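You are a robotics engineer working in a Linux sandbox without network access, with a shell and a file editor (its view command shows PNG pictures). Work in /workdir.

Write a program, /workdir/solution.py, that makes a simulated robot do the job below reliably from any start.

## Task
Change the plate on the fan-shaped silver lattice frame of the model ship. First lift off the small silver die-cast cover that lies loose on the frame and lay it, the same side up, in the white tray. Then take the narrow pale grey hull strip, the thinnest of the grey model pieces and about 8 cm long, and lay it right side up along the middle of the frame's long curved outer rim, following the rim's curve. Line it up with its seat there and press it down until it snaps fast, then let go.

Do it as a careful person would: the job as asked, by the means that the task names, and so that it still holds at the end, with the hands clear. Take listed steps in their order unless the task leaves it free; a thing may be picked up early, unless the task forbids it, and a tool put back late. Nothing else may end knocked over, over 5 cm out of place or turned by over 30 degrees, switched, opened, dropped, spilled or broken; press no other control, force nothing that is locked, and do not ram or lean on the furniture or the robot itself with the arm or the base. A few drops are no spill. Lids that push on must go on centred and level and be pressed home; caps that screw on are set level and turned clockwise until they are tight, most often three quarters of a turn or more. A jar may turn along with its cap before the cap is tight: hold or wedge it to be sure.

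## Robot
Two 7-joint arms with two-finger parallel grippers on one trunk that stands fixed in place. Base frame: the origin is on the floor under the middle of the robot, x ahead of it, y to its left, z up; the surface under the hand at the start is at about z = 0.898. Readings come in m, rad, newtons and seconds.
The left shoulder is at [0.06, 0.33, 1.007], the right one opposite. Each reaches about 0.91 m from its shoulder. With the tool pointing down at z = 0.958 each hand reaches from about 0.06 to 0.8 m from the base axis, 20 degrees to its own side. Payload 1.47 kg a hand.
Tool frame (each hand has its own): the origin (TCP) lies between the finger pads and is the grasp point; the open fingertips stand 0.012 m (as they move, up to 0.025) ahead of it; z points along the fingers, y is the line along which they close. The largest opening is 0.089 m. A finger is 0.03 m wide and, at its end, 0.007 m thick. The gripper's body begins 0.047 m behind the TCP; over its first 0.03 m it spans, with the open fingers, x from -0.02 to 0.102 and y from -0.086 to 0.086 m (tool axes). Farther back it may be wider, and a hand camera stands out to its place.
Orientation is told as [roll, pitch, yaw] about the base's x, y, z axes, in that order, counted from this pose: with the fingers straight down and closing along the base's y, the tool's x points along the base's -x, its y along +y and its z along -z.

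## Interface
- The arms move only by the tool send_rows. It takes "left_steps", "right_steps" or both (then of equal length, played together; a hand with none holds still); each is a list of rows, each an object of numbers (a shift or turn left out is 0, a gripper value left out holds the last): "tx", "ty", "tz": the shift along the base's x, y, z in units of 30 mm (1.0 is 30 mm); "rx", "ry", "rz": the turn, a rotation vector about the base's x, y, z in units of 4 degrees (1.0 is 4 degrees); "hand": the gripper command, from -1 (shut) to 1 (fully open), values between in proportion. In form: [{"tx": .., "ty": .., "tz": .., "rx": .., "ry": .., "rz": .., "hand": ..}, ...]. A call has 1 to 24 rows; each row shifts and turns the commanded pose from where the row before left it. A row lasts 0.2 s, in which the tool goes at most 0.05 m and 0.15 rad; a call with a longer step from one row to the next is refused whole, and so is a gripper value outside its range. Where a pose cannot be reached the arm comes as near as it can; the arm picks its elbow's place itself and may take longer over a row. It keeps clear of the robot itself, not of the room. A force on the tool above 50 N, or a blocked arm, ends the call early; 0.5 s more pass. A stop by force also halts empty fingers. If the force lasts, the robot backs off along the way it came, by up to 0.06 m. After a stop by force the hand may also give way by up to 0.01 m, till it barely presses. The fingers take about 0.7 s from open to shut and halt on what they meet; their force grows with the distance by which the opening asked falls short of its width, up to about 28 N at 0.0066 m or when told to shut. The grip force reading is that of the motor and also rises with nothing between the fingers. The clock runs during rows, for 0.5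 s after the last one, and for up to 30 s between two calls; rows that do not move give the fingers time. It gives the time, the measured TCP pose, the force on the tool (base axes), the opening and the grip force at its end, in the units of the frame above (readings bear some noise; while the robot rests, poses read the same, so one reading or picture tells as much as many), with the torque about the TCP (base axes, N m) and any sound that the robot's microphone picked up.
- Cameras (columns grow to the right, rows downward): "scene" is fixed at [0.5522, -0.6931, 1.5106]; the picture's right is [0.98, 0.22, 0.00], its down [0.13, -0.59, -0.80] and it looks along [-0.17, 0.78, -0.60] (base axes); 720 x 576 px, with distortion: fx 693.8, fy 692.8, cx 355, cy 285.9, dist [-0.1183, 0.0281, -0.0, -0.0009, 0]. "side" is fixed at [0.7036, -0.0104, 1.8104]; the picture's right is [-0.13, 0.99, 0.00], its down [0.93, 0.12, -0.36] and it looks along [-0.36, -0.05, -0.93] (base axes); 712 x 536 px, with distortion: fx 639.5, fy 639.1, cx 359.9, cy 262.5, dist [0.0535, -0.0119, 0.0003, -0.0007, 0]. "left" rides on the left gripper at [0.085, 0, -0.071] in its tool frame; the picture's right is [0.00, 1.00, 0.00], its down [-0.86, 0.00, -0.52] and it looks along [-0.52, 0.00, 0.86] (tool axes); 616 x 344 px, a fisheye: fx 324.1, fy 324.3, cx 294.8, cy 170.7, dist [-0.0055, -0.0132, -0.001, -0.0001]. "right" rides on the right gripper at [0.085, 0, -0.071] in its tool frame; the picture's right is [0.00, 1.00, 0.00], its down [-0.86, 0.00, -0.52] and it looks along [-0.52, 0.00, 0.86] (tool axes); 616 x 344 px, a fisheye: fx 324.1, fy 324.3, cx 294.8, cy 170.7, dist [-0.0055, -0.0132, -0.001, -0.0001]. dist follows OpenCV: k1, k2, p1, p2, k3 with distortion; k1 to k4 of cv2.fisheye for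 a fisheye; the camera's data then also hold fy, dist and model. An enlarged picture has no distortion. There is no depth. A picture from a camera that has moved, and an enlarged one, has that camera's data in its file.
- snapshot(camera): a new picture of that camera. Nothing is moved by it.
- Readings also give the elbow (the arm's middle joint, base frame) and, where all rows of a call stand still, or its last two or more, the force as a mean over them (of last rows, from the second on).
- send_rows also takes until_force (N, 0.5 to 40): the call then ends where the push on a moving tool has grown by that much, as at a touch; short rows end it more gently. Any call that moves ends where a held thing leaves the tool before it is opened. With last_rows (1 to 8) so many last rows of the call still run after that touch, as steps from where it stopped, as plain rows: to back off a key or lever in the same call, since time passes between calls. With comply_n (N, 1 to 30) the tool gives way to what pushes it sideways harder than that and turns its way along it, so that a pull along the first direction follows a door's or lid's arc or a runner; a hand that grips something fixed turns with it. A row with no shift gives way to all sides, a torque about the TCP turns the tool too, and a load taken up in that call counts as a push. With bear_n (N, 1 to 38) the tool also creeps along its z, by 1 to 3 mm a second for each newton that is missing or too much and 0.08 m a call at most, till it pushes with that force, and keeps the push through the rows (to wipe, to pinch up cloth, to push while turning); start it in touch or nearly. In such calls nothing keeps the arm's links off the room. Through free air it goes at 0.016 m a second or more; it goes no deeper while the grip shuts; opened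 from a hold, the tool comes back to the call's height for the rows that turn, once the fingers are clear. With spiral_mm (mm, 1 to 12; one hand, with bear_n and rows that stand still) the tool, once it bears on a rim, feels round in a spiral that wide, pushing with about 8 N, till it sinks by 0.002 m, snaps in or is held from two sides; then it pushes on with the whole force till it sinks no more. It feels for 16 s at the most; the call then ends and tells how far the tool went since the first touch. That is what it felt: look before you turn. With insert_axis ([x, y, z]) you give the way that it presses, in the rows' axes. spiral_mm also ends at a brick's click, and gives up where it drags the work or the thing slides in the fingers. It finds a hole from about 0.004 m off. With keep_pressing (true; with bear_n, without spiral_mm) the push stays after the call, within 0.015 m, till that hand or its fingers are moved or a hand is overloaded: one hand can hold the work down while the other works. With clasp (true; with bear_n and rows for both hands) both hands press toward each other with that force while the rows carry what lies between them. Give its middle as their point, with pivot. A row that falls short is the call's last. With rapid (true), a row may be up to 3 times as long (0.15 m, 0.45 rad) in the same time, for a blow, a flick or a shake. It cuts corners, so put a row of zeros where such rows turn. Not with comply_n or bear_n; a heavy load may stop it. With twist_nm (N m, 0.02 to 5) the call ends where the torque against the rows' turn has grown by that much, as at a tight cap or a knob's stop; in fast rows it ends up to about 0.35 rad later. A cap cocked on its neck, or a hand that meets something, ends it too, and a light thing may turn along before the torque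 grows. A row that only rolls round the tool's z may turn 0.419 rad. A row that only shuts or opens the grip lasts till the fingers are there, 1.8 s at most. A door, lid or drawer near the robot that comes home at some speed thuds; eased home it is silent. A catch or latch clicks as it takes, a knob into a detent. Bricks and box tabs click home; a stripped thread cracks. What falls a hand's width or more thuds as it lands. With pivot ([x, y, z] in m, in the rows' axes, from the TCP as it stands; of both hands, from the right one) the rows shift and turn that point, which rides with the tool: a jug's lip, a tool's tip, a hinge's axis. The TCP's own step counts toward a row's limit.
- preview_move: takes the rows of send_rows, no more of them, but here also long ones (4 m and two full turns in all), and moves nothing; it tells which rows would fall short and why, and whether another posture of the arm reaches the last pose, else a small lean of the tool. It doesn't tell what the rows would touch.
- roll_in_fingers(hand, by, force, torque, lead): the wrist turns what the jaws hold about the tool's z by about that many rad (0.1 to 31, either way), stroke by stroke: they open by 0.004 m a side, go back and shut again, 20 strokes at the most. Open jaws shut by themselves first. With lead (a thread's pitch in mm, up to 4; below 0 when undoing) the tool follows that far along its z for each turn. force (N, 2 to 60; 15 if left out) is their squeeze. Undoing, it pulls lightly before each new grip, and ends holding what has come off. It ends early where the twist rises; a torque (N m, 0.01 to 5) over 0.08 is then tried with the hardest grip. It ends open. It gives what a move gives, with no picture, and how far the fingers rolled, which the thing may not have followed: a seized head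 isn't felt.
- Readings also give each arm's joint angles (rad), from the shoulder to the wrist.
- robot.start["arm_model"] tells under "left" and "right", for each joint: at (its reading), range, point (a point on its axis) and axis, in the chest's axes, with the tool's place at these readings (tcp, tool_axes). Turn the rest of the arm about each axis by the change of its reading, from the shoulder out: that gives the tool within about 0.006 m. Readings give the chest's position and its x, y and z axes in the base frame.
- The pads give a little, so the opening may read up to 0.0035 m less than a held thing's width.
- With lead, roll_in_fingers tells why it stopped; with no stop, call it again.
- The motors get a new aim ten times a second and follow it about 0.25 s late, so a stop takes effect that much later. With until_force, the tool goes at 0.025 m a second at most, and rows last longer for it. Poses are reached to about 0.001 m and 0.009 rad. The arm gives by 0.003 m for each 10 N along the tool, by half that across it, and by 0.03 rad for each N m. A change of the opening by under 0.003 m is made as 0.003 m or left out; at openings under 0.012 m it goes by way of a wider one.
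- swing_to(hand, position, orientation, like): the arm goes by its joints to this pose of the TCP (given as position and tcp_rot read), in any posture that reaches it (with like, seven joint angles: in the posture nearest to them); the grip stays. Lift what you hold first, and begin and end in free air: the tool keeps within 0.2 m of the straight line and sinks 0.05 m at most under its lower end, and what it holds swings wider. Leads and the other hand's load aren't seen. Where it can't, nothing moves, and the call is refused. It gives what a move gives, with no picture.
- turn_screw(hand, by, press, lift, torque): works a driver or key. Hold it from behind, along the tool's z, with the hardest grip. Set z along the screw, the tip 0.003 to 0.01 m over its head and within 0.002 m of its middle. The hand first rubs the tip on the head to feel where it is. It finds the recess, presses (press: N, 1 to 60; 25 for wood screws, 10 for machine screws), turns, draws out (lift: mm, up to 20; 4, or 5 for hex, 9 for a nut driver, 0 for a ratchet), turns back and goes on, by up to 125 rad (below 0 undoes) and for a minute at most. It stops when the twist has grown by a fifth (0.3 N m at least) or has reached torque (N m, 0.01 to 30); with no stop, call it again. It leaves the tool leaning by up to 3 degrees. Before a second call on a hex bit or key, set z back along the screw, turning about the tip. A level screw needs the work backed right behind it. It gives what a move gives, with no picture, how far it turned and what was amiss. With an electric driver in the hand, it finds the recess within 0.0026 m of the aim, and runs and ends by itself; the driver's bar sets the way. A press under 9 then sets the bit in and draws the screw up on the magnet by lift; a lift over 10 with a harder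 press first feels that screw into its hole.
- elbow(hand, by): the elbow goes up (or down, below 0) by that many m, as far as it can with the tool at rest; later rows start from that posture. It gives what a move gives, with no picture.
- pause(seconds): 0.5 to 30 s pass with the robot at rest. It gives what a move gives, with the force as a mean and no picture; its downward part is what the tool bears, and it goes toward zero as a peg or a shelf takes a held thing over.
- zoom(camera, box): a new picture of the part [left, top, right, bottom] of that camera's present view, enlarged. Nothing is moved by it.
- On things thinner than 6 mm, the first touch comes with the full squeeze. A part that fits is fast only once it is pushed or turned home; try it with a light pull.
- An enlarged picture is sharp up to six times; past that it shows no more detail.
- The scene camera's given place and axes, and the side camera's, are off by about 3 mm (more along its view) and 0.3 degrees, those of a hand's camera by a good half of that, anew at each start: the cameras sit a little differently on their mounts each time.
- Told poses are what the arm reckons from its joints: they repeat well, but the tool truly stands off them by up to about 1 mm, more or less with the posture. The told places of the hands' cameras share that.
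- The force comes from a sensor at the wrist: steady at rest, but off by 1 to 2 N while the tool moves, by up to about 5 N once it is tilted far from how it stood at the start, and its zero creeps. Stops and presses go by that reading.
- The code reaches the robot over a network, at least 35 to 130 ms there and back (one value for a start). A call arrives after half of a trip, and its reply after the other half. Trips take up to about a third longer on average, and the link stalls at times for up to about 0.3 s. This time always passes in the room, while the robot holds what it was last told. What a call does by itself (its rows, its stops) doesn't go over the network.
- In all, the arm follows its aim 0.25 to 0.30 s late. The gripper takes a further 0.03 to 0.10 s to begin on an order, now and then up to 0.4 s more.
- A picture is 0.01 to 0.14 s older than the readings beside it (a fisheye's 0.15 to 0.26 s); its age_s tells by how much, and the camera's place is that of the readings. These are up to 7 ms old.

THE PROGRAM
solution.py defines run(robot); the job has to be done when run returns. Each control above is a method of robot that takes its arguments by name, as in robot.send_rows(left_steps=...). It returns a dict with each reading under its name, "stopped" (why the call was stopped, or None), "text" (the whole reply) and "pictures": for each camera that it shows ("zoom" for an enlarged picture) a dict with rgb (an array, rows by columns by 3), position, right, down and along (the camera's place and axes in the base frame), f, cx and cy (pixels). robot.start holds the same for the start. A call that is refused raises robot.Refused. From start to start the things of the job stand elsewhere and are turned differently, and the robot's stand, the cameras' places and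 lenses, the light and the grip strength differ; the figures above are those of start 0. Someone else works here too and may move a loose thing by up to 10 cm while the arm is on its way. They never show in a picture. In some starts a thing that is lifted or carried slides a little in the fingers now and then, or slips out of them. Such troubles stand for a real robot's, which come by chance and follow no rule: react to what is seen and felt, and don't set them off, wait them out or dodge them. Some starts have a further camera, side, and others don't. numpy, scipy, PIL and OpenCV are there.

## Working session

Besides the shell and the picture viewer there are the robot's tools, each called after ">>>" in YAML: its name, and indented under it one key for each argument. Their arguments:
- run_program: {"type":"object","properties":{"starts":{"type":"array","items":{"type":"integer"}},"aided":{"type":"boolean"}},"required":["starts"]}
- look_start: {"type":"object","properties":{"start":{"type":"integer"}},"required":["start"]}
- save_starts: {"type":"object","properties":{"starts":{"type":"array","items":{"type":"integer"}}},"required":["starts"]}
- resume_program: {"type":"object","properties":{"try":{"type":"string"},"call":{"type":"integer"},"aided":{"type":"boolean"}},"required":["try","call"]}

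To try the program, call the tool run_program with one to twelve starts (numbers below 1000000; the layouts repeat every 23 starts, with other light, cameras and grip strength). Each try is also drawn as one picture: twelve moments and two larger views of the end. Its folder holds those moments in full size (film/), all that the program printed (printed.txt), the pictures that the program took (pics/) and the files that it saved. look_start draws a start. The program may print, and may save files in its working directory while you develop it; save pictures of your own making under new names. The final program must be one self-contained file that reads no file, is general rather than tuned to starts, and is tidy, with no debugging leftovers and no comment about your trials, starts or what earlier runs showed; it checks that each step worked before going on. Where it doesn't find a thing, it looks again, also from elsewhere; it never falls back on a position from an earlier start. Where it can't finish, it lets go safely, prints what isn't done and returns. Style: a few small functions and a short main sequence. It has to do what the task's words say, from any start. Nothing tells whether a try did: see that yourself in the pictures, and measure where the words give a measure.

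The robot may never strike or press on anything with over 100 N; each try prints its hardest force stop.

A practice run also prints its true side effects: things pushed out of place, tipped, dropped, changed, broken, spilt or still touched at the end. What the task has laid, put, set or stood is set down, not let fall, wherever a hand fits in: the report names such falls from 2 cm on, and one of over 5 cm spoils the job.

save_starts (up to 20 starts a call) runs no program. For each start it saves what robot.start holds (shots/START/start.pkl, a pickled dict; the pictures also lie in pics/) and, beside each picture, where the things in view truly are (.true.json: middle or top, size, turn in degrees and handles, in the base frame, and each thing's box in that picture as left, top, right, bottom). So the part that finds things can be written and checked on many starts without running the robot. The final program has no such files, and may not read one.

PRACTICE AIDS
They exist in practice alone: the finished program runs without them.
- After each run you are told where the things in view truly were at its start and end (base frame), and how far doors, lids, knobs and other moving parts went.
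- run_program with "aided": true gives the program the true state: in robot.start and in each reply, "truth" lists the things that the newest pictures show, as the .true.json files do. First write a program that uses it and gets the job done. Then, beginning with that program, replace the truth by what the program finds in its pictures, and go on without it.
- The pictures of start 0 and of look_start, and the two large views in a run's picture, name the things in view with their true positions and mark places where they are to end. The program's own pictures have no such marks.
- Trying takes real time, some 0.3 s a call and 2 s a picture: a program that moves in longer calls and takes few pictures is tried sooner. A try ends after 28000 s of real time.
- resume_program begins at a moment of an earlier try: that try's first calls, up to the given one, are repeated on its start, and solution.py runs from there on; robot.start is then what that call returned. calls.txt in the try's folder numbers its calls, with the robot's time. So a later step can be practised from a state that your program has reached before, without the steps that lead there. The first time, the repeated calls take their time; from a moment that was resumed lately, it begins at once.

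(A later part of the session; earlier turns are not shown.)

>>> run_program:
  starts: [200,201,202,203,204,205,206,207,208,209,210,211]
  aided: true

```text
start 200: the program ran to its end; ended at 98 s after 73 calls; force stops 0; side effects: none; picture: runs/096_start200/film.png
truly, at the start (base frame, m): die-cast hull cover middle [0.421, -0.173, 0.912], turned -90.0 degrees; parts tray top [0.67, -0.05, 0.903], turned -90.0 degrees; metal ship frame middle [0.39, -0.172, 0.903], turned -90.0 degrees; narrow hull strip middle [0.399, 0.148, 0.899], turned -90.0 degrees; strip of black tape middle [0.599, -0.211, 0.9], turned -90.0 degrees; tweezers middle [0.646, 0.08, 0.905], turned -21.0 degrees; tweezers leg middle [0.641, 0.088, 0.905], turned to -0.0 degrees (shut 0.0, open 5.0); phone middle [0.645, 0.243, 0.906], turned -96.0 degrees; nipper handle middle [0.661, -0.227, 0.904], turned to -0.0 degrees (shut 0.0, open 16.0); remote number 9 key middle [0.701, 0.16, 0.917], slid to -0.0 (shut 0.0, open 0.001); remote number 8 key middle [0.704, 0.17, 0.917], slid to -0.0 (shut 0.0, open 0.001); cable clip middle [0.607, 0.355, 0.906], turned -62.0 degrees; remote number 6 key middle [0.711, 0.157, 0.917], slid to -0.0 (shut 0.0, open 0.001); measuring cup middle [0.714, 0.11, 0.916], turned -90.0 degrees; parts tray middle [0.67, -0.05, 0.91], turned -90.0 degrees; wooden stick middle [0.723, 0.127, 0.911], turned 141.0 degrees
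truly, at the end (base frame, m): die-cast hull cover middle [0.671, -0.045, 0.909], turned -91.0 degrees; parts tray top [0.67, -0.05, 0.903], turned -90.0 degrees; metal ship frame middle [0.39, -0.172, 0.903], turned -90.0 degrees; bridge deck middle [0.398, 0.663, 0.907], turned -90.0 degrees; starboard frame screw middle [0.309, -0.216, 0.913], turned to 0.0 degrees (shut 0.0, open 3240.0); model holder stand middle [0.61, -0.492, 0.93], turned -90.0 degrees; pipette middle [0.593, 0.458, 0.905], turned 8.0 degrees; white charging plug middle [0.577, 0.519, 0.9], turned 180.0 degrees; work light key middle [0.623, 0.493, 0.936], slid to -0.0 (shut 0.0, open 0.001); mixing cup middle [0.631, 0.44, 0.92], turned -50.0 degrees; cable clip middle [0.607, 0.355, 0.906], turned -62.0 degrees; black pigment tub middle [0.584, -0.639, 0.922], turned -90.0 degrees; pocket work light middle [0.643, 0.488, 0.915], turned -90.0 degrees; narrow hull strip middle [0.476, -0.174, 0.909], turned -89.0 degrees; hand drill grip middle [0.647, -0.491, 0.914], turned -86.0 degrees; pink sanding stick middle [0.651, -0.435, 0.902], turned -28.0 degrees
truly, parts that move: tweezers leg turns from 0 (shut) to 5 (open) degrees: -0 at the start, -0 to -0 on the way, -0 at the end; nipper handle turns from 0 (shut) to 16 (open) degrees: -0 at the start, -0 to -0 on the way, -0 at the end; remote number 9 key slides from 0 (shut) to 1 (open) mm: -0 at the start, -0 to -0 on the way, -0 at the end; remote number 8 key slides from 0 (shut) to 1 (open) mm: -0 at the start, -0 to -0 on the way, -0 at the end; remote number 6 key slides from 0 (shut) to 1 (open) mm: -0 at the start, -0 to -0 on the way, -0 at the end; work light key slides from 0 (shut) to 1 (open) mm: -0 at the start, -0 to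 -0 on the way, -0 at the end; port frame screw turns from 0 (shut) to 3240 (open) degrees: -0 at the start, -0 to -0 on the way, 0 at the end; starboard frame screw turns from 0 (shut) to 3240 (open) degrees: -0 at the start, -0 to -0 on the way, 0 at the end
slips 0 short 0

start 201: the program ran to its end; ended at 105 s after 77 calls; force stops 0; side effects: none; picture: runs/096_start201/film.png
truly, at the start (base frame, m): die-cast hull cover middle [0.483, -0.101, 0.912], turned -90.0 degrees; parts tray top [0.67, -0.05, 0.903], turned -90.0 degrees; metal ship frame middle [0.452, -0.1, 0.903], turned -90.0 degrees; narrow hull strip middle [0.399, 0.148, 0.899], turned -90.0 degrees; strip of black tape middle [0.599, -0.211, 0.9], turned -90.0 degrees; nipper handle middle [0.661, -0.227, 0.904], turned to -0.0 degrees (shut 0.0, open 16.0); tweezers middle [0.646, 0.08, 0.905], turned -21.0 degrees; tweezers leg middle [0.641, 0.088, 0.905], turned to -0.0 degrees (shut 0.0, open 5.0); phone middle [0.645, 0.243, 0.906], turned -96.0 degrees; computer mouse middle [0.661, -0.337, 0.918], turned -78.0 degrees; parts tray middle [0.67, -0.05, 0.91], turned -90.0 degrees; cable clip middle [0.607, 0.355, 0.906], turned -62.0 degrees; remote number 9 key middle [0.701, 0.16, 0.917], slid to -0.0 (shut 0.0, open 0.001); sprue nippers middle [0.707, -0.23, 0.904], turned -106.0 degrees; remote number 8 key middle [0.704, 0.17, 0.917], slid to -0.0 (shut 0.0, open 0.001); remote number 7 key middle [0.707, 0.181, 0.917], slid to -0.0 (shut 0.0, open 0.001)
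truly, at the end (base frame, m): die-cast hull cover middle [0.672, -0.057, 0.909], turned 90.0 degrees; parts tray top [0.67, -0.05, 0.903], turned -90.0 degrees; metal ship frame middle [0.45, -0.1, 0.903], turned -90.0 degrees; bridge deck middle [0.398, 0.663, 0.907], turned -90.0 degrees; model holder stand middle [0.61, -0.492, 0.93], turned -90.0 degrees; pipette middle [0.593, 0.458, 0.905], turned 8.0 degrees; white charging plug middle [0.577, 0.519, 0.9], turned 180.0 degrees; work light key middle [0.623, 0.493, 0.936], slid to -0.0 (shut 0.0, open 0.001); mixing cup middle [0.631, 0.44, 0.92], turned -50.0 degrees; cable clip middle [0.607, 0.355, 0.906], turned -62.0 degrees; black pigment tub middle [0.584, -0.639, 0.922], turned -90.0 degrees; pocket work light middle [0.643, 0.488, 0.915], turned -90.0 degrees; hand drill grip middle [0.647, -0.491, 0.914], turned -86.0 degrees; pink sanding stick middle [0.651, -0.435, 0.902], turned -28.0 degrees; lamp remote key middle [0.663, 0.393, 0.922], slid to -0.0 (shut 0.0, open 0.001); window insert middle [0.649, -0.402, 0.901], turned -19.0 degrees
truly, parts that move: nipper handle turns from 0 (shut) to 16 (open) degrees: -0 at the start, -0 to -0 on the way, -0 at the end; tweezers leg turns from 0 (shut) to 5 (open) degrees: -0 at the start, -0 to -0 on the way, -0 at the end; remote number 9 key slides from 0 (shut) to 1 (open) mm: -0 at the start, -0 to -0 on the way, -0 at the end; remote number 8 key slides from 0 (shut) to 1 (open) mm: -0 at the start, -0 to -0 on the way, -0 at the end; remote number 7 key slides from 0 (shut) to 1 (open) mm: -0 at the start, -0 to -0 on the way, -0 at the end; work light key slides from 0 (shut) to 1 (open) mm: -0 at the start, -0 to -0 on the way, -0 at the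 end; lamp remote key slides from 0 (shut) to 1 (open) mm: -0 at the start, -0 to -0 on the way, -0 at the end; port frame screw turns from 0 (shut) to 3240 (open) degrees: -0 at the start, -0 to -0 on the way, 0 at the end
slips 0 short 0

start 202: the program ran to its end; ended at 559 s after 439 calls; force stops 0; side effects: none; picture: runs/096_start202/film.png
truly, at the start (base frame, m): die-cast hull cover middle [0.421, -0.196, 0.912], turned -90.0 degrees; parts tray top [0.67, -0.05, 0.903], turned -90.0 degrees; metal ship frame middle [0.39, -0.195, 0.903], turned -90.0 degrees; starboard frame screw middle [0.309, -0.239, 0.913], turned to -0.0 degrees (shut 0.0, open 3240.0); port frame screw middle [0.309, -0.151, 0.913], turned to -0.0 degrees (shut 0.0, open 3240.0); narrow hull strip middle [0.399, 0.148, 0.899], turned -90.0 degrees; strip of black tape middle [0.599, -0.211, 0.9], turned -90.0 degrees; nipper handle middle [0.661, -0.227, 0.904], turned to -0.0 degrees (shut 0.0, open 16.0); computer mouse middle [0.661, -0.337, 0.918], turned -78.0 degrees; window insert middle [0.649, -0.402, 0.901], turned -19.0 degrees; model holder stand middle [0.61, -0.492, 0.93], turned -90.0 degrees; window insert middle [0.659, -0.403, 0.901], turned -7.0 degrees; sprue nippers middle [0.707, -0.23, 0.904], turned -106.0 degrees; pink sanding stick middle [0.651, -0.435, 0.902], turned -28.0 degrees; window insert middle [0.669, -0.408, 0.901], turned -63.0 degrees; window insert middle [0.676, -0.398, 0.901], turned -86.0 degrees
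truly, at the end (base frame, m): die-cast hull cover middle [0.664, -0.048, 0.909], turned -91.0 degrees; parts tray top [0.67, -0.05, 0.903], turned -90.0 degrees; metal ship frame middle [0.388, -0.197, 0.903], turned -89.0 degrees; bridge deck middle [0.398, 0.663, 0.907], turned -90.0 degrees; model holder stand middle [0.61, -0.492, 0.93], turned -90.0 degrees; pipette middle [0.593, 0.458, 0.905], turned 8.0 degrees; white charging plug middle [0.577, 0.519, 0.9], turned 180.0 degrees; work light key middle [0.623, 0.493, 0.936], slid to -0.0 (shut 0.0, open 0.001); narrow hull strip middle [0.474, -0.196, 0.909], turned -88.0 degrees; mixing cup middle [0.631, 0.44, 0.92], turned -50.0 degrees; cable clip middle [0.607, 0.355, 0.906], turned -62.0 degrees; black pigment tub middle [0.584, -0.639, 0.922], turned -90.0 degrees; pocket work light middle [0.643, 0.488, 0.915], turned -90.0 degrees; hand drill grip middle [0.647, -0.491, 0.914], turned -86.0 degrees; pink sanding stick middle [0.651, -0.435, 0.902], turned -28.0 degrees; lamp remote key middle [0.663, 0.393, 0.922], slid to -0.0 (shut 0.0, open 0.001)
truly, parts that move: starboard frame screw turns from 0 (shut) to 3240 (open) degrees: -0 at the start, -0 to -0 on the way, 0 at the end; port frame screw turns from 0 (shut) to 3240 (open) degrees: -0 at the start, -0 to -0 on the way, 0 at the end; nipper handle turns from 0 (shut) to 16 (open) degrees: -0 at the start, -0 to -0 on the way, -0 at the end; work light key slides from 0 (shut) to 1 (open) mm: -0 at the start, -0 to -0 on the way, -0 at the end; tweezers leg turns from 0 (shut) to 5 (open) degrees: -0 at the start, -0 to -0 on the way, -0 at the end; remote channel down key slides from 0 (shut) to 1 (open) mm: -0 at the start, -0 to -0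 on the way, -0 at the end; torch button slides from 0 (shut) to 2 (open) mm: -0 at the start, -0 to -0 on the way, -0 at the end; remote number 9 key slides from 0 (shut) to 1 (open) mm: -0 at the start, -0 to -0 on the way, -0 at the end
slips 7 short 0

start 203: the program ran to its end; ended at 98 s after 70 calls; force stops 0; side effects: none; picture: runs/096_start203/film.png
truly, at the start (base frame, m): die-cast hull cover middle [0.421, -0.006, 0.912], turned -90.0 degrees; parts tray top [0.67, 0.0, 0.903], turned -90.0 degrees; metal ship frame middle [0.39, -0.005, 0.903], turned -90.0 degrees; narrow hull strip middle [0.399, 0.198, 0.899], turned -90.0 degrees; strip of black tape middle [0.599, -0.161, 0.9], turned -90.0 degrees; tweezers middle [0.646, 0.13, 0.905], turned -21.0 degrees; tweezers leg middle [0.641, 0.138, 0.905], turned to -0.0 degrees (shut 0.0, open 5.0); nipper handle middle [0.661, -0.177, 0.904], turned to -0.0 degrees (shut 0.0, open 16.0); phone middle [0.645, 0.293, 0.906], turned -96.0 degrees; parts tray middle [0.67, 0.0, 0.91], turned -90.0 degrees; cable clip middle [0.607, 0.405, 0.906], turned -62.0 degrees; computer mouse middle [0.661, -0.287, 0.918], turned -78.0 degrees; remote number 9 key middle [0.701, 0.21, 0.917], slid to -0.0 (shut 0.0, open 0.001); remote number 8 key middle [0.704, 0.22, 0.917], slid to -0.0 (shut 0.0, open 0.001); remote number 7 key middle [0.707, 0.231, 0.917], slid to -0.0 (shut 0.0, open 0.001); remote number 6 key middle [0.711, 0.207, 0.917], slid to -0.0 (shut 0.0, open 0.001)
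truly, at the end (base frame, m): die-cast hull cover middle [0.672, 0.008, 0.909], turned -91.0 degrees; parts tray top [0.67, 0.0, 0.903], turned -90.0 degrees; metal ship frame middle [0.39, -0.005, 0.903], turned -90.0 degrees; model holder stand middle [0.61, -0.442, 0.93], turned -90.0 degrees; pipette middle [0.593, 0.508, 0.905], turned 8.0 degrees; bridge deck middle [0.398, 0.713, 0.907], turned -90.0 degrees; black pigment tub middle [0.584, -0.589, 0.922], turned -90.0 degrees; cable clip middle [0.607, 0.405, 0.906], turned -62.0 degrees; white charging plug middle [0.577, 0.569, 0.9], turned 180.0 degrees; work light key middle [0.623, 0.543, 0.936], slid to -0.0 (shut 0.0, open 0.001); mixing cup middle [0.631, 0.49, 0.92], turned -50.0 degrees; hand drill grip middle [0.647, -0.441, 0.914], turned -86.0 degrees; pocket work light middle [0.643, 0.538, 0.915], turned -90.0 degrees; lamp remote key middle [0.663, 0.443, 0.922], slid to -0.0 (shut 0.0, open 0.001); work light dimmer key middle [0.667, 0.543, 0.936], slid to -0.0 (shut 0.0, open 0.001); pink sanding stick middle [0.651, -0.385, 0.902], turned -28.0 degrees
truly, parts that move: tweezers leg turns from 0 (shut) to 5 (open) degrees: -0 at the start, -0 to -0 on the way, -0 at the end; nipper handle turns from 0 (shut) to 16 (open) degrees: -0 at the start, -0 to -0 on the way, -0 at the end; remote number 9 key slides from 0 (shut) to 1 (open) mm: -0 at the start, -0 to -0 on the way, -0 at the end; remote number 8 key slides from 0 (shut) to 1 (open) mm: -0 at the start, -0 to -0 on the way, -0 at the end; remote number 7 key slides from 0 (shut) to 1 (open) mm: -0 at the start, -0 to -0 on the way, -0 at the end; remote number 6 key slides from 0 (shut) to 1 (open) mm: -0 at the start, -0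 to -0 on the way, -0 at the end; starboard frame screw turns from 0 (shut) to 3240 (open) degrees: -0 at the start, -0 to -0 on the way, 0 at the end; port frame screw turns from 0 (shut) to 3240 (open) degrees: -0 at the start, -0 to -0 on the way, 0 at the end
slips 0 short 0

start 204: the program ran to its end; ended at 115 s after 83 calls; force stops 0; side effects: none; picture: runs/096_start204/film.png
truly, at the start (base frame, m): die-cast hull cover middle [0.421, 0.003, 0.912], turned -90.0 degrees; parts tray top [0.67, 0.0, 0.903], turned -90.0 degrees; metal ship frame middle [0.39, 0.004, 0.903], turned -90.0 degrees; narrow hull strip middle [0.399, 0.198, 0.899], turned -90.0 degrees; strip of black tape middle [0.599, -0.161, 0.9], turned -90.0 degrees; tweezers middle [0.646, 0.13, 0.905], turned -21.0 degrees; tweezers leg middle [0.641, 0.138, 0.905], turned to -0.0 degrees (shut 0.0, open 5.0); nipper handle middle [0.661, -0.177, 0.904], turned to -0.0 degrees (shut 0.0, open 16.0); phone middle [0.645, 0.293, 0.906], turned -96.0 degrees; computer mouse middle [0.661, -0.287, 0.918], turned -78.0 degrees; cable clip middle [0.607, 0.405, 0.906], turned -62.0 degrees; remote number 9 key middle [0.701, 0.21, 0.917], slid to -0.0 (shut 0.0, open 0.001); remote number 8 key middle [0.704, 0.22, 0.917], slid to -0.0 (shut 0.0, open 0.001)
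truly, at the end (base frame, m): die-cast hull cover middle [0.664, -0.001, 0.909], turned -92.0 degrees; parts tray top [0.67, 0.0, 0.903], turned -90.0 degrees; metal ship frame middle [0.39, 0.005, 0.903], turned -90.0 degrees; model holder stand middle [0.61, -0.442, 0.93], turned -90.0 degrees; pipette middle [0.593, 0.508, 0.905], turned 8.0 degrees; bridge deck middle [0.398, 0.713, 0.907], turned -90.0 degrees; black pigment tub middle [0.584, -0.589, 0.922], turned -90.0 degrees; cable clip middle [0.607, 0.405, 0.906], turned -62.0 degrees; white charging plug middle [0.577, 0.569, 0.9], turned 180.0 degrees; work light key middle [0.623, 0.543, 0.936], slid to -0.0 (shut 0.0, open 0.001); mixing cup middle [0.631, 0.49, 0.92], turned -50.0 degrees; hand drill grip middle [0.647, -0.441, 0.914], turned -86.0 degrees; pocket work light middle [0.643, 0.538, 0.915], turned -90.0 degrees; lamp remote key middle [0.663, 0.443, 0.922], slid to -0.0 (shut 0.0, open 0.001); work light dimmer key middle [0.667, 0.543, 0.936], slid to -0.0 (shut 0.0, open 0.001); camera record key middle [0.633, 0.645, 0.949], slid to -0.0 (shut 0.0, open 0.001)
truly, parts that move: tweezers leg turns from 0 (shut) to 5 (open) degrees: -0 at the start, -0 to -0 on the way, -0 at the end; nipper handle turns from 0 (shut) to 16 (open) degrees: -0 at the start, -0 to -0 on the way, -0 at the end; remote number 9 key slides from 0 (shut) to 1 (open) mm: -0 at the start, -0 to -0 on the way, -0 at the end; remote number 8 key slides from 0 (shut) to 1 (open) mm: -0 at the start, -0 to -0 on the way, -0 at the end; remote number 6 key slides from 0 (shut) to 1 (open) mm: -0 at the start, -0 to -0 on the way, -0 at the end; starboard frame screw turns from 0 (shut) to 3240 (open) degrees: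 -0 at the start, -0 to -0 on the way, 0 at the end; port frame screw turns from 0 (shut) to 3240 (open) degrees: -0 at the start, -0 to -0 on the way, 0 at the end; work light key slides from 0 (shut) to 1 (open) mm: -0 at the start, -0 to -0 on the way, -0 at the end
slips 0 short 0

start 205: the program ran to its end; ended at 126 s after 88 calls; force stops 0; side effects: none; picture: runs/096_start205/film.png
truly, at the start (base frame, m): die-cast hull cover middle [0.471, -0.208, 0.912], turned -90.0 degrees; parts tray top [0.72, -0.05, 0.903], turned -90.0 degrees; metal ship frame middle [0.44, -0.207, 0.903], turned -90.0 degrees; narrow hull strip middle [0.449, 0.148, 0.899], turned -90.0 degrees; tweezers middle [0.696, 0.08, 0.905], turned -21.0 degrees; tweezers leg middle [0.691, 0.088, 0.905], turned to -0.0 degrees (shut 0.0, open 5.0); strip of black tape middle [0.649, -0.211, 0.9], turned -90.0 degrees; phone middle [0.695, 0.243, 0.906], turned -96.0 degrees; parts tray middle [0.72, -0.05, 0.91], turned -90.0 degrees; remote number 9 key middle [0.751, 0.16, 0.917], slid to -0.0 (shut 0.0, open 0.001); remote number 8 key middle [0.754, 0.17, 0.917], slid to -0.0 (shut 0.0, open 0.001)
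truly, at the end (base frame, m): die-cast hull cover middle [0.717, -0.055, 0.909], turned 91.0 degrees; parts tray top [0.72, -0.05, 0.903], turned -90.0 degrees; metal ship frame middle [0.439, -0.207, 0.903], turned -90.0 degrees; bridge deck middle [0.448, 0.663, 0.907], turned -90.0 degrees; model holder stand middle [0.66, -0.492, 0.93], turned -90.0 degrees; narrow hull strip middle [0.525, -0.209, 0.909], turned -90.0 degrees; pipette middle [0.643, 0.458, 0.905], turned 8.0 degrees; white charging plug middle [0.627, 0.519, 0.9], turned 180.0 degrees; work light key middle [0.673, 0.493, 0.936], slid to -0.0 (shut 0.0, open 0.001); cable clip middle [0.657, 0.355, 0.906], turned -62.0 degrees; mixing cup middle [0.681, 0.44, 0.92], turned -50.0 degrees; black pigment tub middle [0.634, -0.639, 0.922], turned -90.0 degrees; water bottle cap middle [0.45, 0.86, 1.051], turned -90.0 degrees; pocket work light middle [0.693, 0.488, 0.915], turned -90.0 degrees; hand drill grip middle [0.697, -0.491, 0.914], turned -86.0 degrees
truly, parts that move: tweezers leg turns from 0 (shut) to 5 (open) degrees: -0 at the start, -0 to -0 on the way, -0 at the end; remote number 9 key slides from 0 (shut) to 1 (open) mm: -0 at the start, -0 to -0 on the way, -0 at the end; remote number 8 key slides from 0 (shut) to 1 (open) mm: -0 at the start, -0 to -0 on the way, -0 at the end; work light key slides from 0 (shut) to 1 (open) mm: -0 at the start, -0 to -0 on the way, -0 at the end; nipper handle turns from 0 (shut) to 16 (open) degrees: -0 at the start, -0 to -0 on the way, -0 at the end; port frame screw turns from 0 (shut) to 3240 (open) degrees: -0 at the start, -0 to -0 on the way, 0 at the end; starboard frame screw turns from 0 (shut) to 3240 (open) degrees: -0 at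 the start, -0 to -0 on the way, 0 at the end; torch button slides from 0 (shut) to 2 (open) mm: -0 at the start, -0 to -0 on the way, -0 at the end
slips 0 short 0

start 206: the program ran to its end; ended at 277 s after 193 calls; force stops 0; side effects: none; picture: runs/096_start206/film.png
truly, at the start (base frame, m): die-cast hull cover middle [0.471, -0.208, 0.912], turned -90.0 degrees; parts tray top [0.72, -0.05, 0.903], turned -90.0 degrees; metal ship frame middle [0.44, -0.207, 0.903], turned -90.0 degrees; narrow hull strip middle [0.449, 0.148, 0.899], turned -90.0 degrees; tweezers middle [0.696, 0.08, 0.905], turned -21.0 degrees; tweezers leg middle [0.691, 0.088, 0.905], turned to -0.0 degrees (shut 0.0, open 5.0); strip of black tape middle [0.649, -0.211, 0.9], turned -90.0 degrees; phone middle [0.695, 0.243, 0.906], turned -96.0 degrees
truly, at the end (base frame, m): die-cast hull cover middle [0.719, -0.049, 0.909], turned 88.0 degrees; parts tray top [0.72, -0.05, 0.903], turned -90.0 degrees; metal ship frame middle [0.44, -0.207, 0.903], turned -90.0 degrees; model holder stand middle [0.66, -0.492, 0.93], turned -90.0 degrees; narrow hull strip middle [0.526, -0.209, 0.909], turned -89.0 degrees; pipette middle [0.643, 0.458, 0.905], turned 8.0 degrees; white charging plug middle [0.627, 0.519, 0.9], turned 180.0 degrees; work light key middle [0.673, 0.493, 0.936], slid to -0.0 (shut 0.0, open 0.001); cable clip middle [0.657, 0.355, 0.906], turned -62.0 degrees; mixing cup middle [0.681, 0.44, 0.92], turned -50.0 degrees; black pigment tub middle [0.634, -0.639, 0.922], turned -90.0 degrees; pocket work light middle [0.693, 0.488, 0.915], turned -90.0 degrees; hand drill grip middle [0.697, -0.491, 0.914], turned -86.0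 degrees
truly, parts that move: tweezers leg turns from 0 (shut) to 5 (open) degrees: -0 at the start, -0 to -0 on the way, -0 at the end; work light key slides from 0 (shut) to 1 (open) mm: -0 at the start, -0 to -0 on the way, -0 at the end; nipper handle turns from 0 (shut) to 16 (open) degrees: -0 at the start, -0 to -0 on the way, -0 at the end; port frame screw turns from 0 (shut) to 3240 (open) degrees: -0 at the start, -0 to -0 on the way, 0 at the end; starboard frame screw turns from 0 (shut) to 3240 (open) degrees: -0 at the start, -0 to -0 on the way, 0 at the end; torch button slides from 0 (shut) to 2 (open) mm: -0 at the start, -0 to -0 on the way, -0 at the end; remote number 9 key slides from 0 (shut) to 1 (open) mm: -0 at the start, -0 to -0 on the way, -0 at the end; remote number 8 key slides from 0 (shut) to 1 (open) mm: -0 at the start, -0 to -0 on the way, -0 at the end
slips 3 short 0

start 207: the program ran to its end; ended at 100 s after 73 calls; force stops 0; side effects: none; picture: runs/096_start207/film.png
truly, at the start (base frame, m): die-cast hull cover middle [0.451, -0.101, 0.912], turned -90.0 degrees; parts tray top [0.62, -0.05, 0.903], turned -90.0 degrees; metal ship frame middle [0.42, -0.1, 0.903], turned -90.0 degrees; narrow hull strip middle [0.349, 0.148, 0.899], turned -90.0 degrees; strip of black tape middle [0.549, -0.211, 0.9], turned -90.0 degrees; tweezers middle [0.596, 0.08, 0.905], turned -21.0 degrees; tweezers leg middle [0.591, 0.088, 0.905], turned to -0.0 degrees (shut 0.0, open 5.0); nipper handle middle [0.611, -0.227, 0.904], turned to -0.0 degrees (shut 0.0, open 16.0); phone middle [0.595, 0.243, 0.906], turned -96.0 degrees; remote number 9 key middle [0.651, 0.16, 0.917], slid to -0.0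 (shut 0.0, open 0.001); remote number 8 key middle [0.654, 0.17, 0.917], slid to -0.0 (shut 0.0, open 0.001); measuring cup middle [0.664, 0.11, 0.916], turned -90.0 degrees; remote number 6 key middle [0.661, 0.157, 0.917], slid to -0.0 (shut 0.0, open 0.001); remote number 7 key middle [0.657, 0.181, 0.917], slid to -0.0 (shut 0.0, open 0.001); parts tray middle [0.62, -0.05, 0.91], turned -90.0 degrees; remote number 5 key middle [0.664, 0.167, 0.917], slid to -0.0 (shut 0.0, open 0.001)
truly, at the end (base frame, m): die-cast hull cover middle [0.617, -0.049, 0.909], turned -91.0 degrees; parts tray top [0.62, -0.05, 0.903], turned -90.0 degrees; metal ship frame middle [0.419, -0.1, 0.903], turned -90.0 degrees; model holder stand middle [0.56, -0.492, 0.93], turned -90.0 degrees; pipette middle [0.543, 0.458, 0.905], turned 8.0 degrees; work light key middle [0.573, 0.493, 0.936], slid to -0.0 (shut 0.0, open 0.001); bridge deck middle [0.348, 0.663, 0.907], turned -90.0 degrees; white charging plug middle [0.527, 0.519, 0.9], turned 180.0 degrees; mixing cup middle [0.581, 0.44, 0.92], turned -50.0 degrees; cable clip middle [0.557, 0.355, 0.906], turned -62.0 degrees; pocket work light middle [0.593, 0.488, 0.915], turned -90.0 degrees; hand drill grip middle [0.597, -0.491, 0.914], turned -86.0 degrees; black pigment tub middle [0.534, -0.639, 0.922], turned -90.0 degrees; pink sanding stick middle [0.601, -0.435, 0.902], turned -28.0 degrees; window insert middle [0.599, -0.402, 0.901], turned -19.0 degrees; lamp remote middle [0.614, 0.389, 0.91], turned -99.0 degrees
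truly, parts that move: tweezers leg turns from 0 (shut) to 5 (open) degrees: -0 at the start, -0 to -0 on the way, -0 at the end; nipper handle turns from 0 (shut) to 16 (open) degrees: -0 at the start, -0 to -0 on the way, -0 at the end; remote number 9 key slides from 0 (shut) to 1 (open) mm: -0 at the start, -0 to -0 on the way, -0 at the end; remote number 8 key slides from 0 (shut) to 1 (open) mm: -0 at the start, -0 to -0 on the way, -0 at the end; remote number 6 key slides from 0 (shut) to 1 (open) mm: -0 at the start, -0 to -0 on the way, -0 at the end; remote number 7 key slides from 0 (shut) to 1 (open) mm: -0 at the start, -0 to -0 on the way, -0 at the end; remote number 5 key slides from 0 (shut) to 1 (open) mm: -0 at the start, -0 to -0 on the way, -0 at the end; work light key slides from 0 (shut) to 1 (open) mm: -0 at the start, -0 to -0 on the way, -0 at the end
slips 0 short 0

start 208: the program ran to its end; ended at 118 s after 81 calls; force stops 0; side effects: none; picture: runs/096_start208/film.png
truly, at the start (base frame, m): die-cast hull cover middle [0.513, -0.051, 0.912], turned -90.0 degrees; parts tray top [0.72, 0.0, 0.903], turned -90.0 degrees; metal ship frame middle [0.482, -0.05, 0.903], turned -90.0 degrees; narrow hull strip middle [0.449, 0.198, 0.899], turned -90.0 degrees; strip of black tape middle [0.649, -0.161, 0.9], turned -90.0 degrees; tweezers middle [0.696, 0.13, 0.905], turned -21.0 degrees; tweezers leg middle [0.691, 0.138, 0.905], turned to -0.0 degrees (shut 0.0, open 5.0); nipper handle middle [0.711, -0.177, 0.904], turned to -0.0 degrees (shut 0.0, open 16.0)
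truly, at the end (base frame, m): die-cast hull cover middle [0.722, -0.005, 0.909], turned 89.0 degrees; parts tray top [0.72, 0.0, 0.903], turned -90.0 degrees; metal ship frame middle [0.482, -0.05, 0.903], turned -90.0 degrees; bridge deck middle [0.448, 0.713, 0.907], turned -90.0 degrees; model holder stand middle [0.66, -0.442, 0.93], turned -90.0 degrees; pipette middle [0.643, 0.508, 0.905], turned 8.0 degrees; black pigment tub middle [0.634, -0.589, 0.922], turned -90.0 degrees; white charging plug middle [0.627, 0.569, 0.9], turned 180.0 degrees; cable clip middle [0.657, 0.405, 0.906], turned -62.0 degrees; work light key middle [0.673, 0.543, 0.936], slid to -0.0 (shut 0.0, open 0.001); mixing cup middle [0.681, 0.49, 0.92], turned -50.0 degrees; starboard frame screw middle [0.401, -0.094, 0.913], turned to 0.0 degrees (shut 0.0, open 3240.0); hand drill grip middle [0.697, -0.441, 0.914], turned -86.0 degrees
truly, parts that move: tweezers leg turns from 0 (shut) to 5 (open) degrees: -0 at the start, -0 to -0 on the way, -0 at the end; nipper handle turns from 0 (shut) to 16 (open) degrees: -0 at the start, -0 to -0 on the way, -0 at the end; work light key slides from 0 (shut) to 1 (open) mm: -0 at the start, -0 to -0 on the way, -0 at the end; remote number 9 key slides from 0 (shut) to 1 (open) mm: -0 at the start, -0 to -0 on the way, -0 at the end; port frame screw turns from 0 (shut) to 3240 (open) degrees: -0 at the start, -0 to -0 on the way, 0 at the end; starboard frame screw turns from 0 (shut) to 3240 (open) degrees: -0 at the start, -0 to -0 on the way, 0 at the end; remote number 8 key slides from 0 (shut) to 1 (open) mm: -0 at the start, -0 to -0 on the way, -0 at the end; remote number 7 key slides from 0 (shut) to 1 (open) mm: -0 at the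 start, -0 to -0 on the way, -0 at the end
slips 0 short 0

start 209: the program ran to its end; ended at 111 s after 82 calls; force stops 0; side effects: none; picture: runs/096_start209/film.png
truly, at the start (base frame, m): die-cast hull cover middle [0.421, -0.193, 0.912], turned -90.0 degrees; parts tray top [0.67, -0.05, 0.903], turned -90.0 degrees; metal ship frame middle [0.39, -0.192, 0.903], turned -90.0 degrees; starboard frame screw middle [0.309, -0.236, 0.913], turned to -0.0 degrees (shut 0.0, open 3240.0); port frame screw middle [0.309, -0.148, 0.913], turned to -0.0 degrees (shut 0.0, open 3240.0); narrow hull strip middle [0.399, 0.148, 0.899], turned -90.0 degrees; strip of black tape middle [0.599, -0.211, 0.9], turned -90.0 degrees; nipper handle middle [0.661, -0.227, 0.904], turned to -0.0 degrees (shut 0.0, open 16.0); computer mouse middle [0.661, -0.337, 0.918], turned -78.0 degrees; tweezers middle [0.646, 0.08, 0.905], turned -21.0 degrees; tweezers leg middle [0.641, 0.088, 0.905], turned to -0.0 degrees (shut 0.0, open 5.0); window insert middle [0.649, -0.402, 0.901], turned -19.0 degrees; model holder stand middle [0.61, -0.492, 0.93], turned -90.0 degrees; window insert middle [0.659, -0.403, 0.901], turned -7.0 degrees; sprue nippers middle [0.707, -0.23, 0.904], turned -106.0 degrees; pink sanding stick middle [0.651, -0.435, 0.902], turned -28.0 degrees
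truly, at the end (base frame, m): die-cast hull cover middle [0.666, -0.053, 0.909], turned -92.0 degrees; parts tray top [0.67, -0.05, 0.903], turned -90.0 degrees; metal ship frame middle [0.39, -0.192, 0.903], turned -90.0 degrees; bridge deck middle [0.398, 0.663, 0.907], turned -90.0 degrees; model holder stand middle [0.61, -0.492, 0.93], turned -90.0 degrees; pipette middle [0.593, 0.458, 0.905], turned 8.0 degrees; white charging plug middle [0.577, 0.519, 0.9], turned 180.0 degrees; work light key middle [0.623, 0.493, 0.936], slid to -0.0 (shut 0.0, open 0.001); mixing cup middle [0.631, 0.44, 0.92], turned -50.0 degrees; cable clip middle [0.607, 0.355, 0.906], turned -62.0 degrees; narrow hull strip middle [0.476, -0.194, 0.909], turned -90.0 degrees; black pigment tub middle [0.584, -0.639, 0.922], turned -90.0 degrees; pocket work light middle [0.643, 0.488, 0.915], turned -90.0 degrees; hand drill grip middle [0.647, -0.491, 0.914], turned -86.0 degrees; pink sanding stick middle [0.651, -0.435, 0.902], turned -28.0 degrees; lamp remote key middle [0.663, 0.393, 0.922], slid to -0.0 (shut 0.0, open 0.001)
truly, parts that move: starboard frame screw turns from 0 (shut) to 3240 (open) degrees: -0 at the start, -0 to -0 on the way, 0 at the end; port frame screw turns from 0 (shut) to 3240 (open) degrees: -0 at the start, -0 to -0 on the way, 0 at the end; nipper handle turns from 0 (shut) to 16 (open) degrees: -0 at the start, -0 to -0 on the way, -0 at the end; tweezers leg turns from 0 (shut) to 5 (open) degrees: -0 at the start, -0 to -0 on the way, -0 at the end; work light key slides from 0 (shut) to 1 (open) mm: -0 at the start, -0 to -0 on the way, -0 at the end; torch button slides from 0 (shut) to 2 (open) mm: -0 at the start, -0 to -0 on the way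, -0 at the end; remote channel down key slides from 0 (shut) to 1 (open) mm: -0 at the start, -0 to -0 on the way, -0 at the end; lamp remote key slides from 0 (shut) to 1 (open) mm: -0 at the start, -0 to -0 on the way, -0 at the end
slips 0 short 0

start 210: the program ran to its end; ended at 116 s after 86 calls; force stops 0; side effects: none; picture: runs/096_start210/film.png
truly, at the start (base frame, m): die-cast hull cover middle [0.511, -0.101, 0.912], turned -90.0 degrees; parts tray top [0.72, -0.05, 0.903], turned -90.0 degrees; metal ship frame middle [0.48, -0.1, 0.903], turned -90.0 degrees; narrow hull strip middle [0.449, 0.148, 0.899], turned -90.0 degrees; strip of black tape middle [0.649, -0.211, 0.9], turned -90.0 degrees; tweezers middle [0.696, 0.08, 0.905], turned -21.0 degrees; tweezers leg middle [0.691, 0.088, 0.905], turned to -0.0 degrees (shut 0.0, open 5.0); phone middle [0.695, 0.243, 0.906], turned -96.0 degrees; cable clip middle [0.657, 0.355, 0.906], turned -62.0 degrees; nipper handle middle [0.711, -0.227, 0.904], turned to -0.0 degrees (shut 0.0, open 16.0)
truly, at the end (base frame, m): die-cast hull cover middle [0.718, -0.053, 0.909], turned 90.0 degrees; parts tray top [0.72, -0.05, 0.903], turned -90.0 degrees; metal ship frame middle [0.479, -0.1, 0.903], turned -90.0 degrees; bridge deck middle [0.448, 0.663, 0.907], turned -90.0 degrees; model holder stand middle [0.66, -0.492, 0.93], turned -90.0 degrees; pipette middle [0.643, 0.458, 0.905], turned 8.0 degrees; white charging plug middle [0.627, 0.519, 0.9], turned 180.0 degrees; work light key middle [0.673, 0.493, 0.936], slid to -0.0 (shut 0.0, open 0.001); cable clip middle [0.657, 0.355, 0.906], turned -62.0 degrees; mixing cup middle [0.681, 0.44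, 0.92], turned -50.0 degrees; black pigment tub middle [0.634, -0.639, 0.922], turned -90.0 degrees; water bottle cap middle [0.45, 0.86, 1.051], turned -90.0 degrees; pocket work light middle [0.693, 0.488, 0.915], turned -90.0 degrees; hand drill grip middle [0.697, -0.491, 0.914], turned -86.0 degrees
truly, parts that move: tweezers leg turns from 0 (shut) to 5 (open) degrees: -0 at the start, -0 to -0 on the way, -0 at the end; nipper handle turns from 0 (shut) to 16 (open) degrees: -0 at the start, -0 to -0 on the way, -0 at the end; work light key slides from 0 (shut) to 1 (open) mm: -0 at the start, -0 to -0 on the way, -0 at the end; remote number 9 key slides from 0 (shut) to 1 (open) mm: -0 at the start, -0 to -0 on the way, -0 at the end; port frame screw turns from 0 (shut) to 3240 (open) degrees: -0 at the start, -0 to -0 on the way, 0 at the end; starboard frame screw turns from 0 (shut) to 3240 (open) degrees: -0 at the start, -0 to -0 on the way, 0 at the end; torch button slides from 0 (shut) to 2 (open) mm: -0 at the start, -0 to -0 on the way, -0 at the end; remote number 8 key slides from 0 (shut) to 1 (open) mm: -0 at the start, -0 to -0 on the way, -0 at the end
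slips 0 short 0

start 211: the program ran to its end; ended at 261 s after 170 calls; force stops 0; side effects: none; picture: runs/096_start211/film.png
truly, at the start (base frame, m): die-cast hull cover middle [0.421, -0.161, 0.912], turned -90.0 degrees; parts tray top [0.67, 0.0, 0.903], turned -90.0 degrees; metal ship frame middle [0.39, -0.16, 0.903], turned -90.0 degrees; starboard frame screw middle [0.309, -0.204, 0.913], turned to -0.0 degrees (shut 0.0, open 3240.0); narrow hull strip middle [0.399, 0.198, 0.899], turned -90.0 degrees; strip of black tape middle [0.599, -0.161, 0.9], turned -90.0 degrees; nipper handle middle [0.661, -0.177, 0.904], turned to -0.0 degrees (shut 0.0, open 16.0); tweezers middle [0.646, 0.13, 0.905], turned -21.0 degrees; computer mouse middle [0.661, -0.287, 0.918], turned -78.0 degrees; tweezers leg middle [0.641, 0.138, 0.905], turned to -0.0 degrees (shut 0.0, open 5.0); phone middle [0.645, 0.293, 0.906], turned -96.0 degrees; window insert middle [0.649, -0.352, 0.901], turned -19.0 degrees; model holder stand middle [0.61, -0.442, 0.93], turned -90.0 degrees; sprue nippers middle [0.707, -0.18, 0.904], turned -106.0 degrees; parts tray middle [0.67, 0.0, 0.91], turned -90.0 degrees; window insert middle [0.659, -0.353, 0.901], turned -7.0 degrees
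truly, at the end (base frame, m): die-cast hull cover middle [0.672, -0.003, 0.909], turned 90.0 degrees; parts tray top [0.67, 0.0, 0.903], turned -90.0 degrees; metal ship frame middle [0.39, -0.16, 0.903], turned -90.0 degrees; model holder stand middle [0.61, -0.442, 0.93], turned -90.0 degrees; pipette middle [0.593, 0.508, 0.905], turned 8.0 degrees; bridge deck middle [0.398, 0.713, 0.907], turned -90.0 degrees; black pigment tub middle [0.584, -0.589, 0.922], turned -90.0 degrees; cable clip middle [0.607, 0.405, 0.906], turned -62.0 degrees; white charging plug middle [0.577, 0.569, 0.9], turned 180.0 degrees; work light key middle [0.623, 0.543, 0.936], slid to -0.0 (shut 0.0, open 0.001); mixing cup middle [0.631, 0.49, 0.92], turned -50.0 degrees; hand drill grip middle [0.647, -0.441, 0.914], turned -86.0 degrees; pocket work light middle [0.643, 0.538, 0.915], turned -90.0 degrees; lamp remote key middle [0.663, 0.443, 0.922], slid to -0.0 (shut 0.0, open 0.001); narrow hull strip middle [0.476, -0.162, 0.909], turned -90.0 degrees; work light dimmer key middle [0.667, 0.543, 0.936], slid to -0.0 (shut 0.0, open 0.001)
truly, parts that move: starboard frame screw turns from 0 (shut) to 3240 (open) degrees: -0 at the start, -0 to -0 on the way, 0 at the end; nipper handle turns from 0 (shut) to 16 (open) degrees: -0 at the start, -0 to -0 on the way, -0 at the end; tweezers leg turns from 0 (shut) to 5 (open) degrees: -0 at the start, -0 to -0 on the way, -0 at the end; work light key slides from 0 (shut) to 1 (open) mm: -0 at the start, -0 to -0 on the way, -0 at the end; port frame screw turns from 0 (shut) to 3240 (open) degrees: -0 at the start, -0 to -0 on the way, 0 at the end; lamp remote key slides from 0 (shut) to 1 (open) mm: -0 at the start, -0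 to -0 on the way, -0 at the end; work light dimmer key slides from 0 (shut) to 1 (open) mm: -0 at the start, -0 to -0 on the way, -0 at the end; remote number 9 key slides from 0 (shut) to 1 (open) mm: -0 at the start, -0 to -0 on the way, -0 at the end
slips 1 short 0
```

```bash
cd /workdir && python3 dev/rounds.py $(cd runs; ls -d 096_*); for d in runs/096_*; do grep "TRUE die" $d/log.txt | tail -1; done
```

```text
096_start200 
47 R (399,148,1|-90,0) z-0 op9.5 13s snap 
end (476,-174,11|-89,0)
096_start201 
47 R (399,148,1|-90,0) z1 op9.6 11s snap 
end (536,-103,11|-90,0)
096_start202 LOST LOST LOST LOST 
125 R (399,148,1|-90,0) z-2 op9.6 LOST 5s 
147 R (426,-32,6|-88,13) z-1 op9.6 17s 
182 R (425,-31,6|-88,14) z-1 op9.6 17s 
217 R (426,-31,6|-88,13) z-1 op10.0 17s 
252 R (426,-32,6|-88,13) z-1 op10.0 17s 
287 R (424,-32,6|-89,13) z-1 op9.6 LOST 5s 
343 R (449,-212,8|-82,169) z-1 op9.6 14s 
367 R (399,160,1|-90,178) z-1 op9.2 11s 
381 LP (362,-112,10|113,177) z7 op8.4 LOST 10s 
406 R (410,150,1|-67,0) z-2 op9.6 14s snap 
end (474,-196,11|-88,0)
096_start203 
46 L (399,198,1|-90,0) z-1 op9.6 11s snap 
end (476,-6,11|-90,0)
096_start204 
52 L (399,198,1|-90,0) z-0 op9.6 10s snap 
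end (476,4,11|-89,0)
096_start205 
59 R (449,148,1|-90,0) z-0 op9.5 13s snap 
end (525,-209,11|-90,0)
096_start206 LOST LOST 
99 R (449,148,1|-90,0) z-2 op9.6 LOST 5s 
121 R (466,55,1|-83,178) z-1 op9.2 12s 
135 LP (405,-119,10|114,178) z6 op8.3 11s 
160 R (448,124,1|-95,0) z-2 op9.6 13s snap 
end (526,-209,11|-89,0)
096_start207 
46 R (349,148,1|-90,0) z0 op9.7 12s snap 
end (505,-102,11|-90,0)
096_start208 
56 L (449,198,1|-90,0) z-0 op9.6 12s snap 
end (568,-52,11|-90,0)
096_start209 
58 R (399,148,1|-90,0) z-3 op9.6 12s snap 
end (476,-194,11|-90,0)
096_start210 
53 R (449,148,1|-90,0) z-1 op9.5 14s snap 
end (565,-102,11|-90,0)
096_start211 
59 R (399,198,1|-90,0) z-0 op9.6 LOST 7s 
82 R (442,-103,9|-100,163) z8 op9.6 15s 
107 R (398,191,1|-90,178) z-1 op9.1 11s 
121 LP (360,-78,10|112,177) z4 op8.3 11s 
146 R (397,178,1|-94,0) z-0 op9.6 12s snap 
end (476,-162,11|-90,0)
      TRUE die-cast hull cover ([0.671, -0.045, 0.909], -91.0, 0)
      TRUE die-cast hull cover ([0.672, -0.057, 0.909], 90.0, 0)
      TRUE die-cast hull cover ([0.664, -0.048, 0.909], -91.0, 0)
      TRUE die-cast hull cover ([0.672, 0.008, 0.909], -91.0, 0)
      TRUE die-cast hull cover ([0.664, -0.001, 0.909], -92.0, 0)
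      TRUE die-cast hull cover ([0.717, -0.055, 0.909], 91.0, 0)
      TRUE die-cast hull cover ([0.719, -0.049, 0.909], 88.0, 0)
      TRUE die-cast hull cover ([0.617, -0.049, 0.909], -91.0, 0)
      TRUE die-cast hull cover ([0.722, -0.005, 0.909], 89.0, 0)
      TRUE die-cast hull cover ([0.666, -0.053, 0.909], -92.0, 0)
      TRUE die-cast hull cover ([0.718, -0.053, 0.909], 90.0, 0)
      TRUE die-cast hull cover ([0.672, -0.003, 0.909], 90.0, 0)
```

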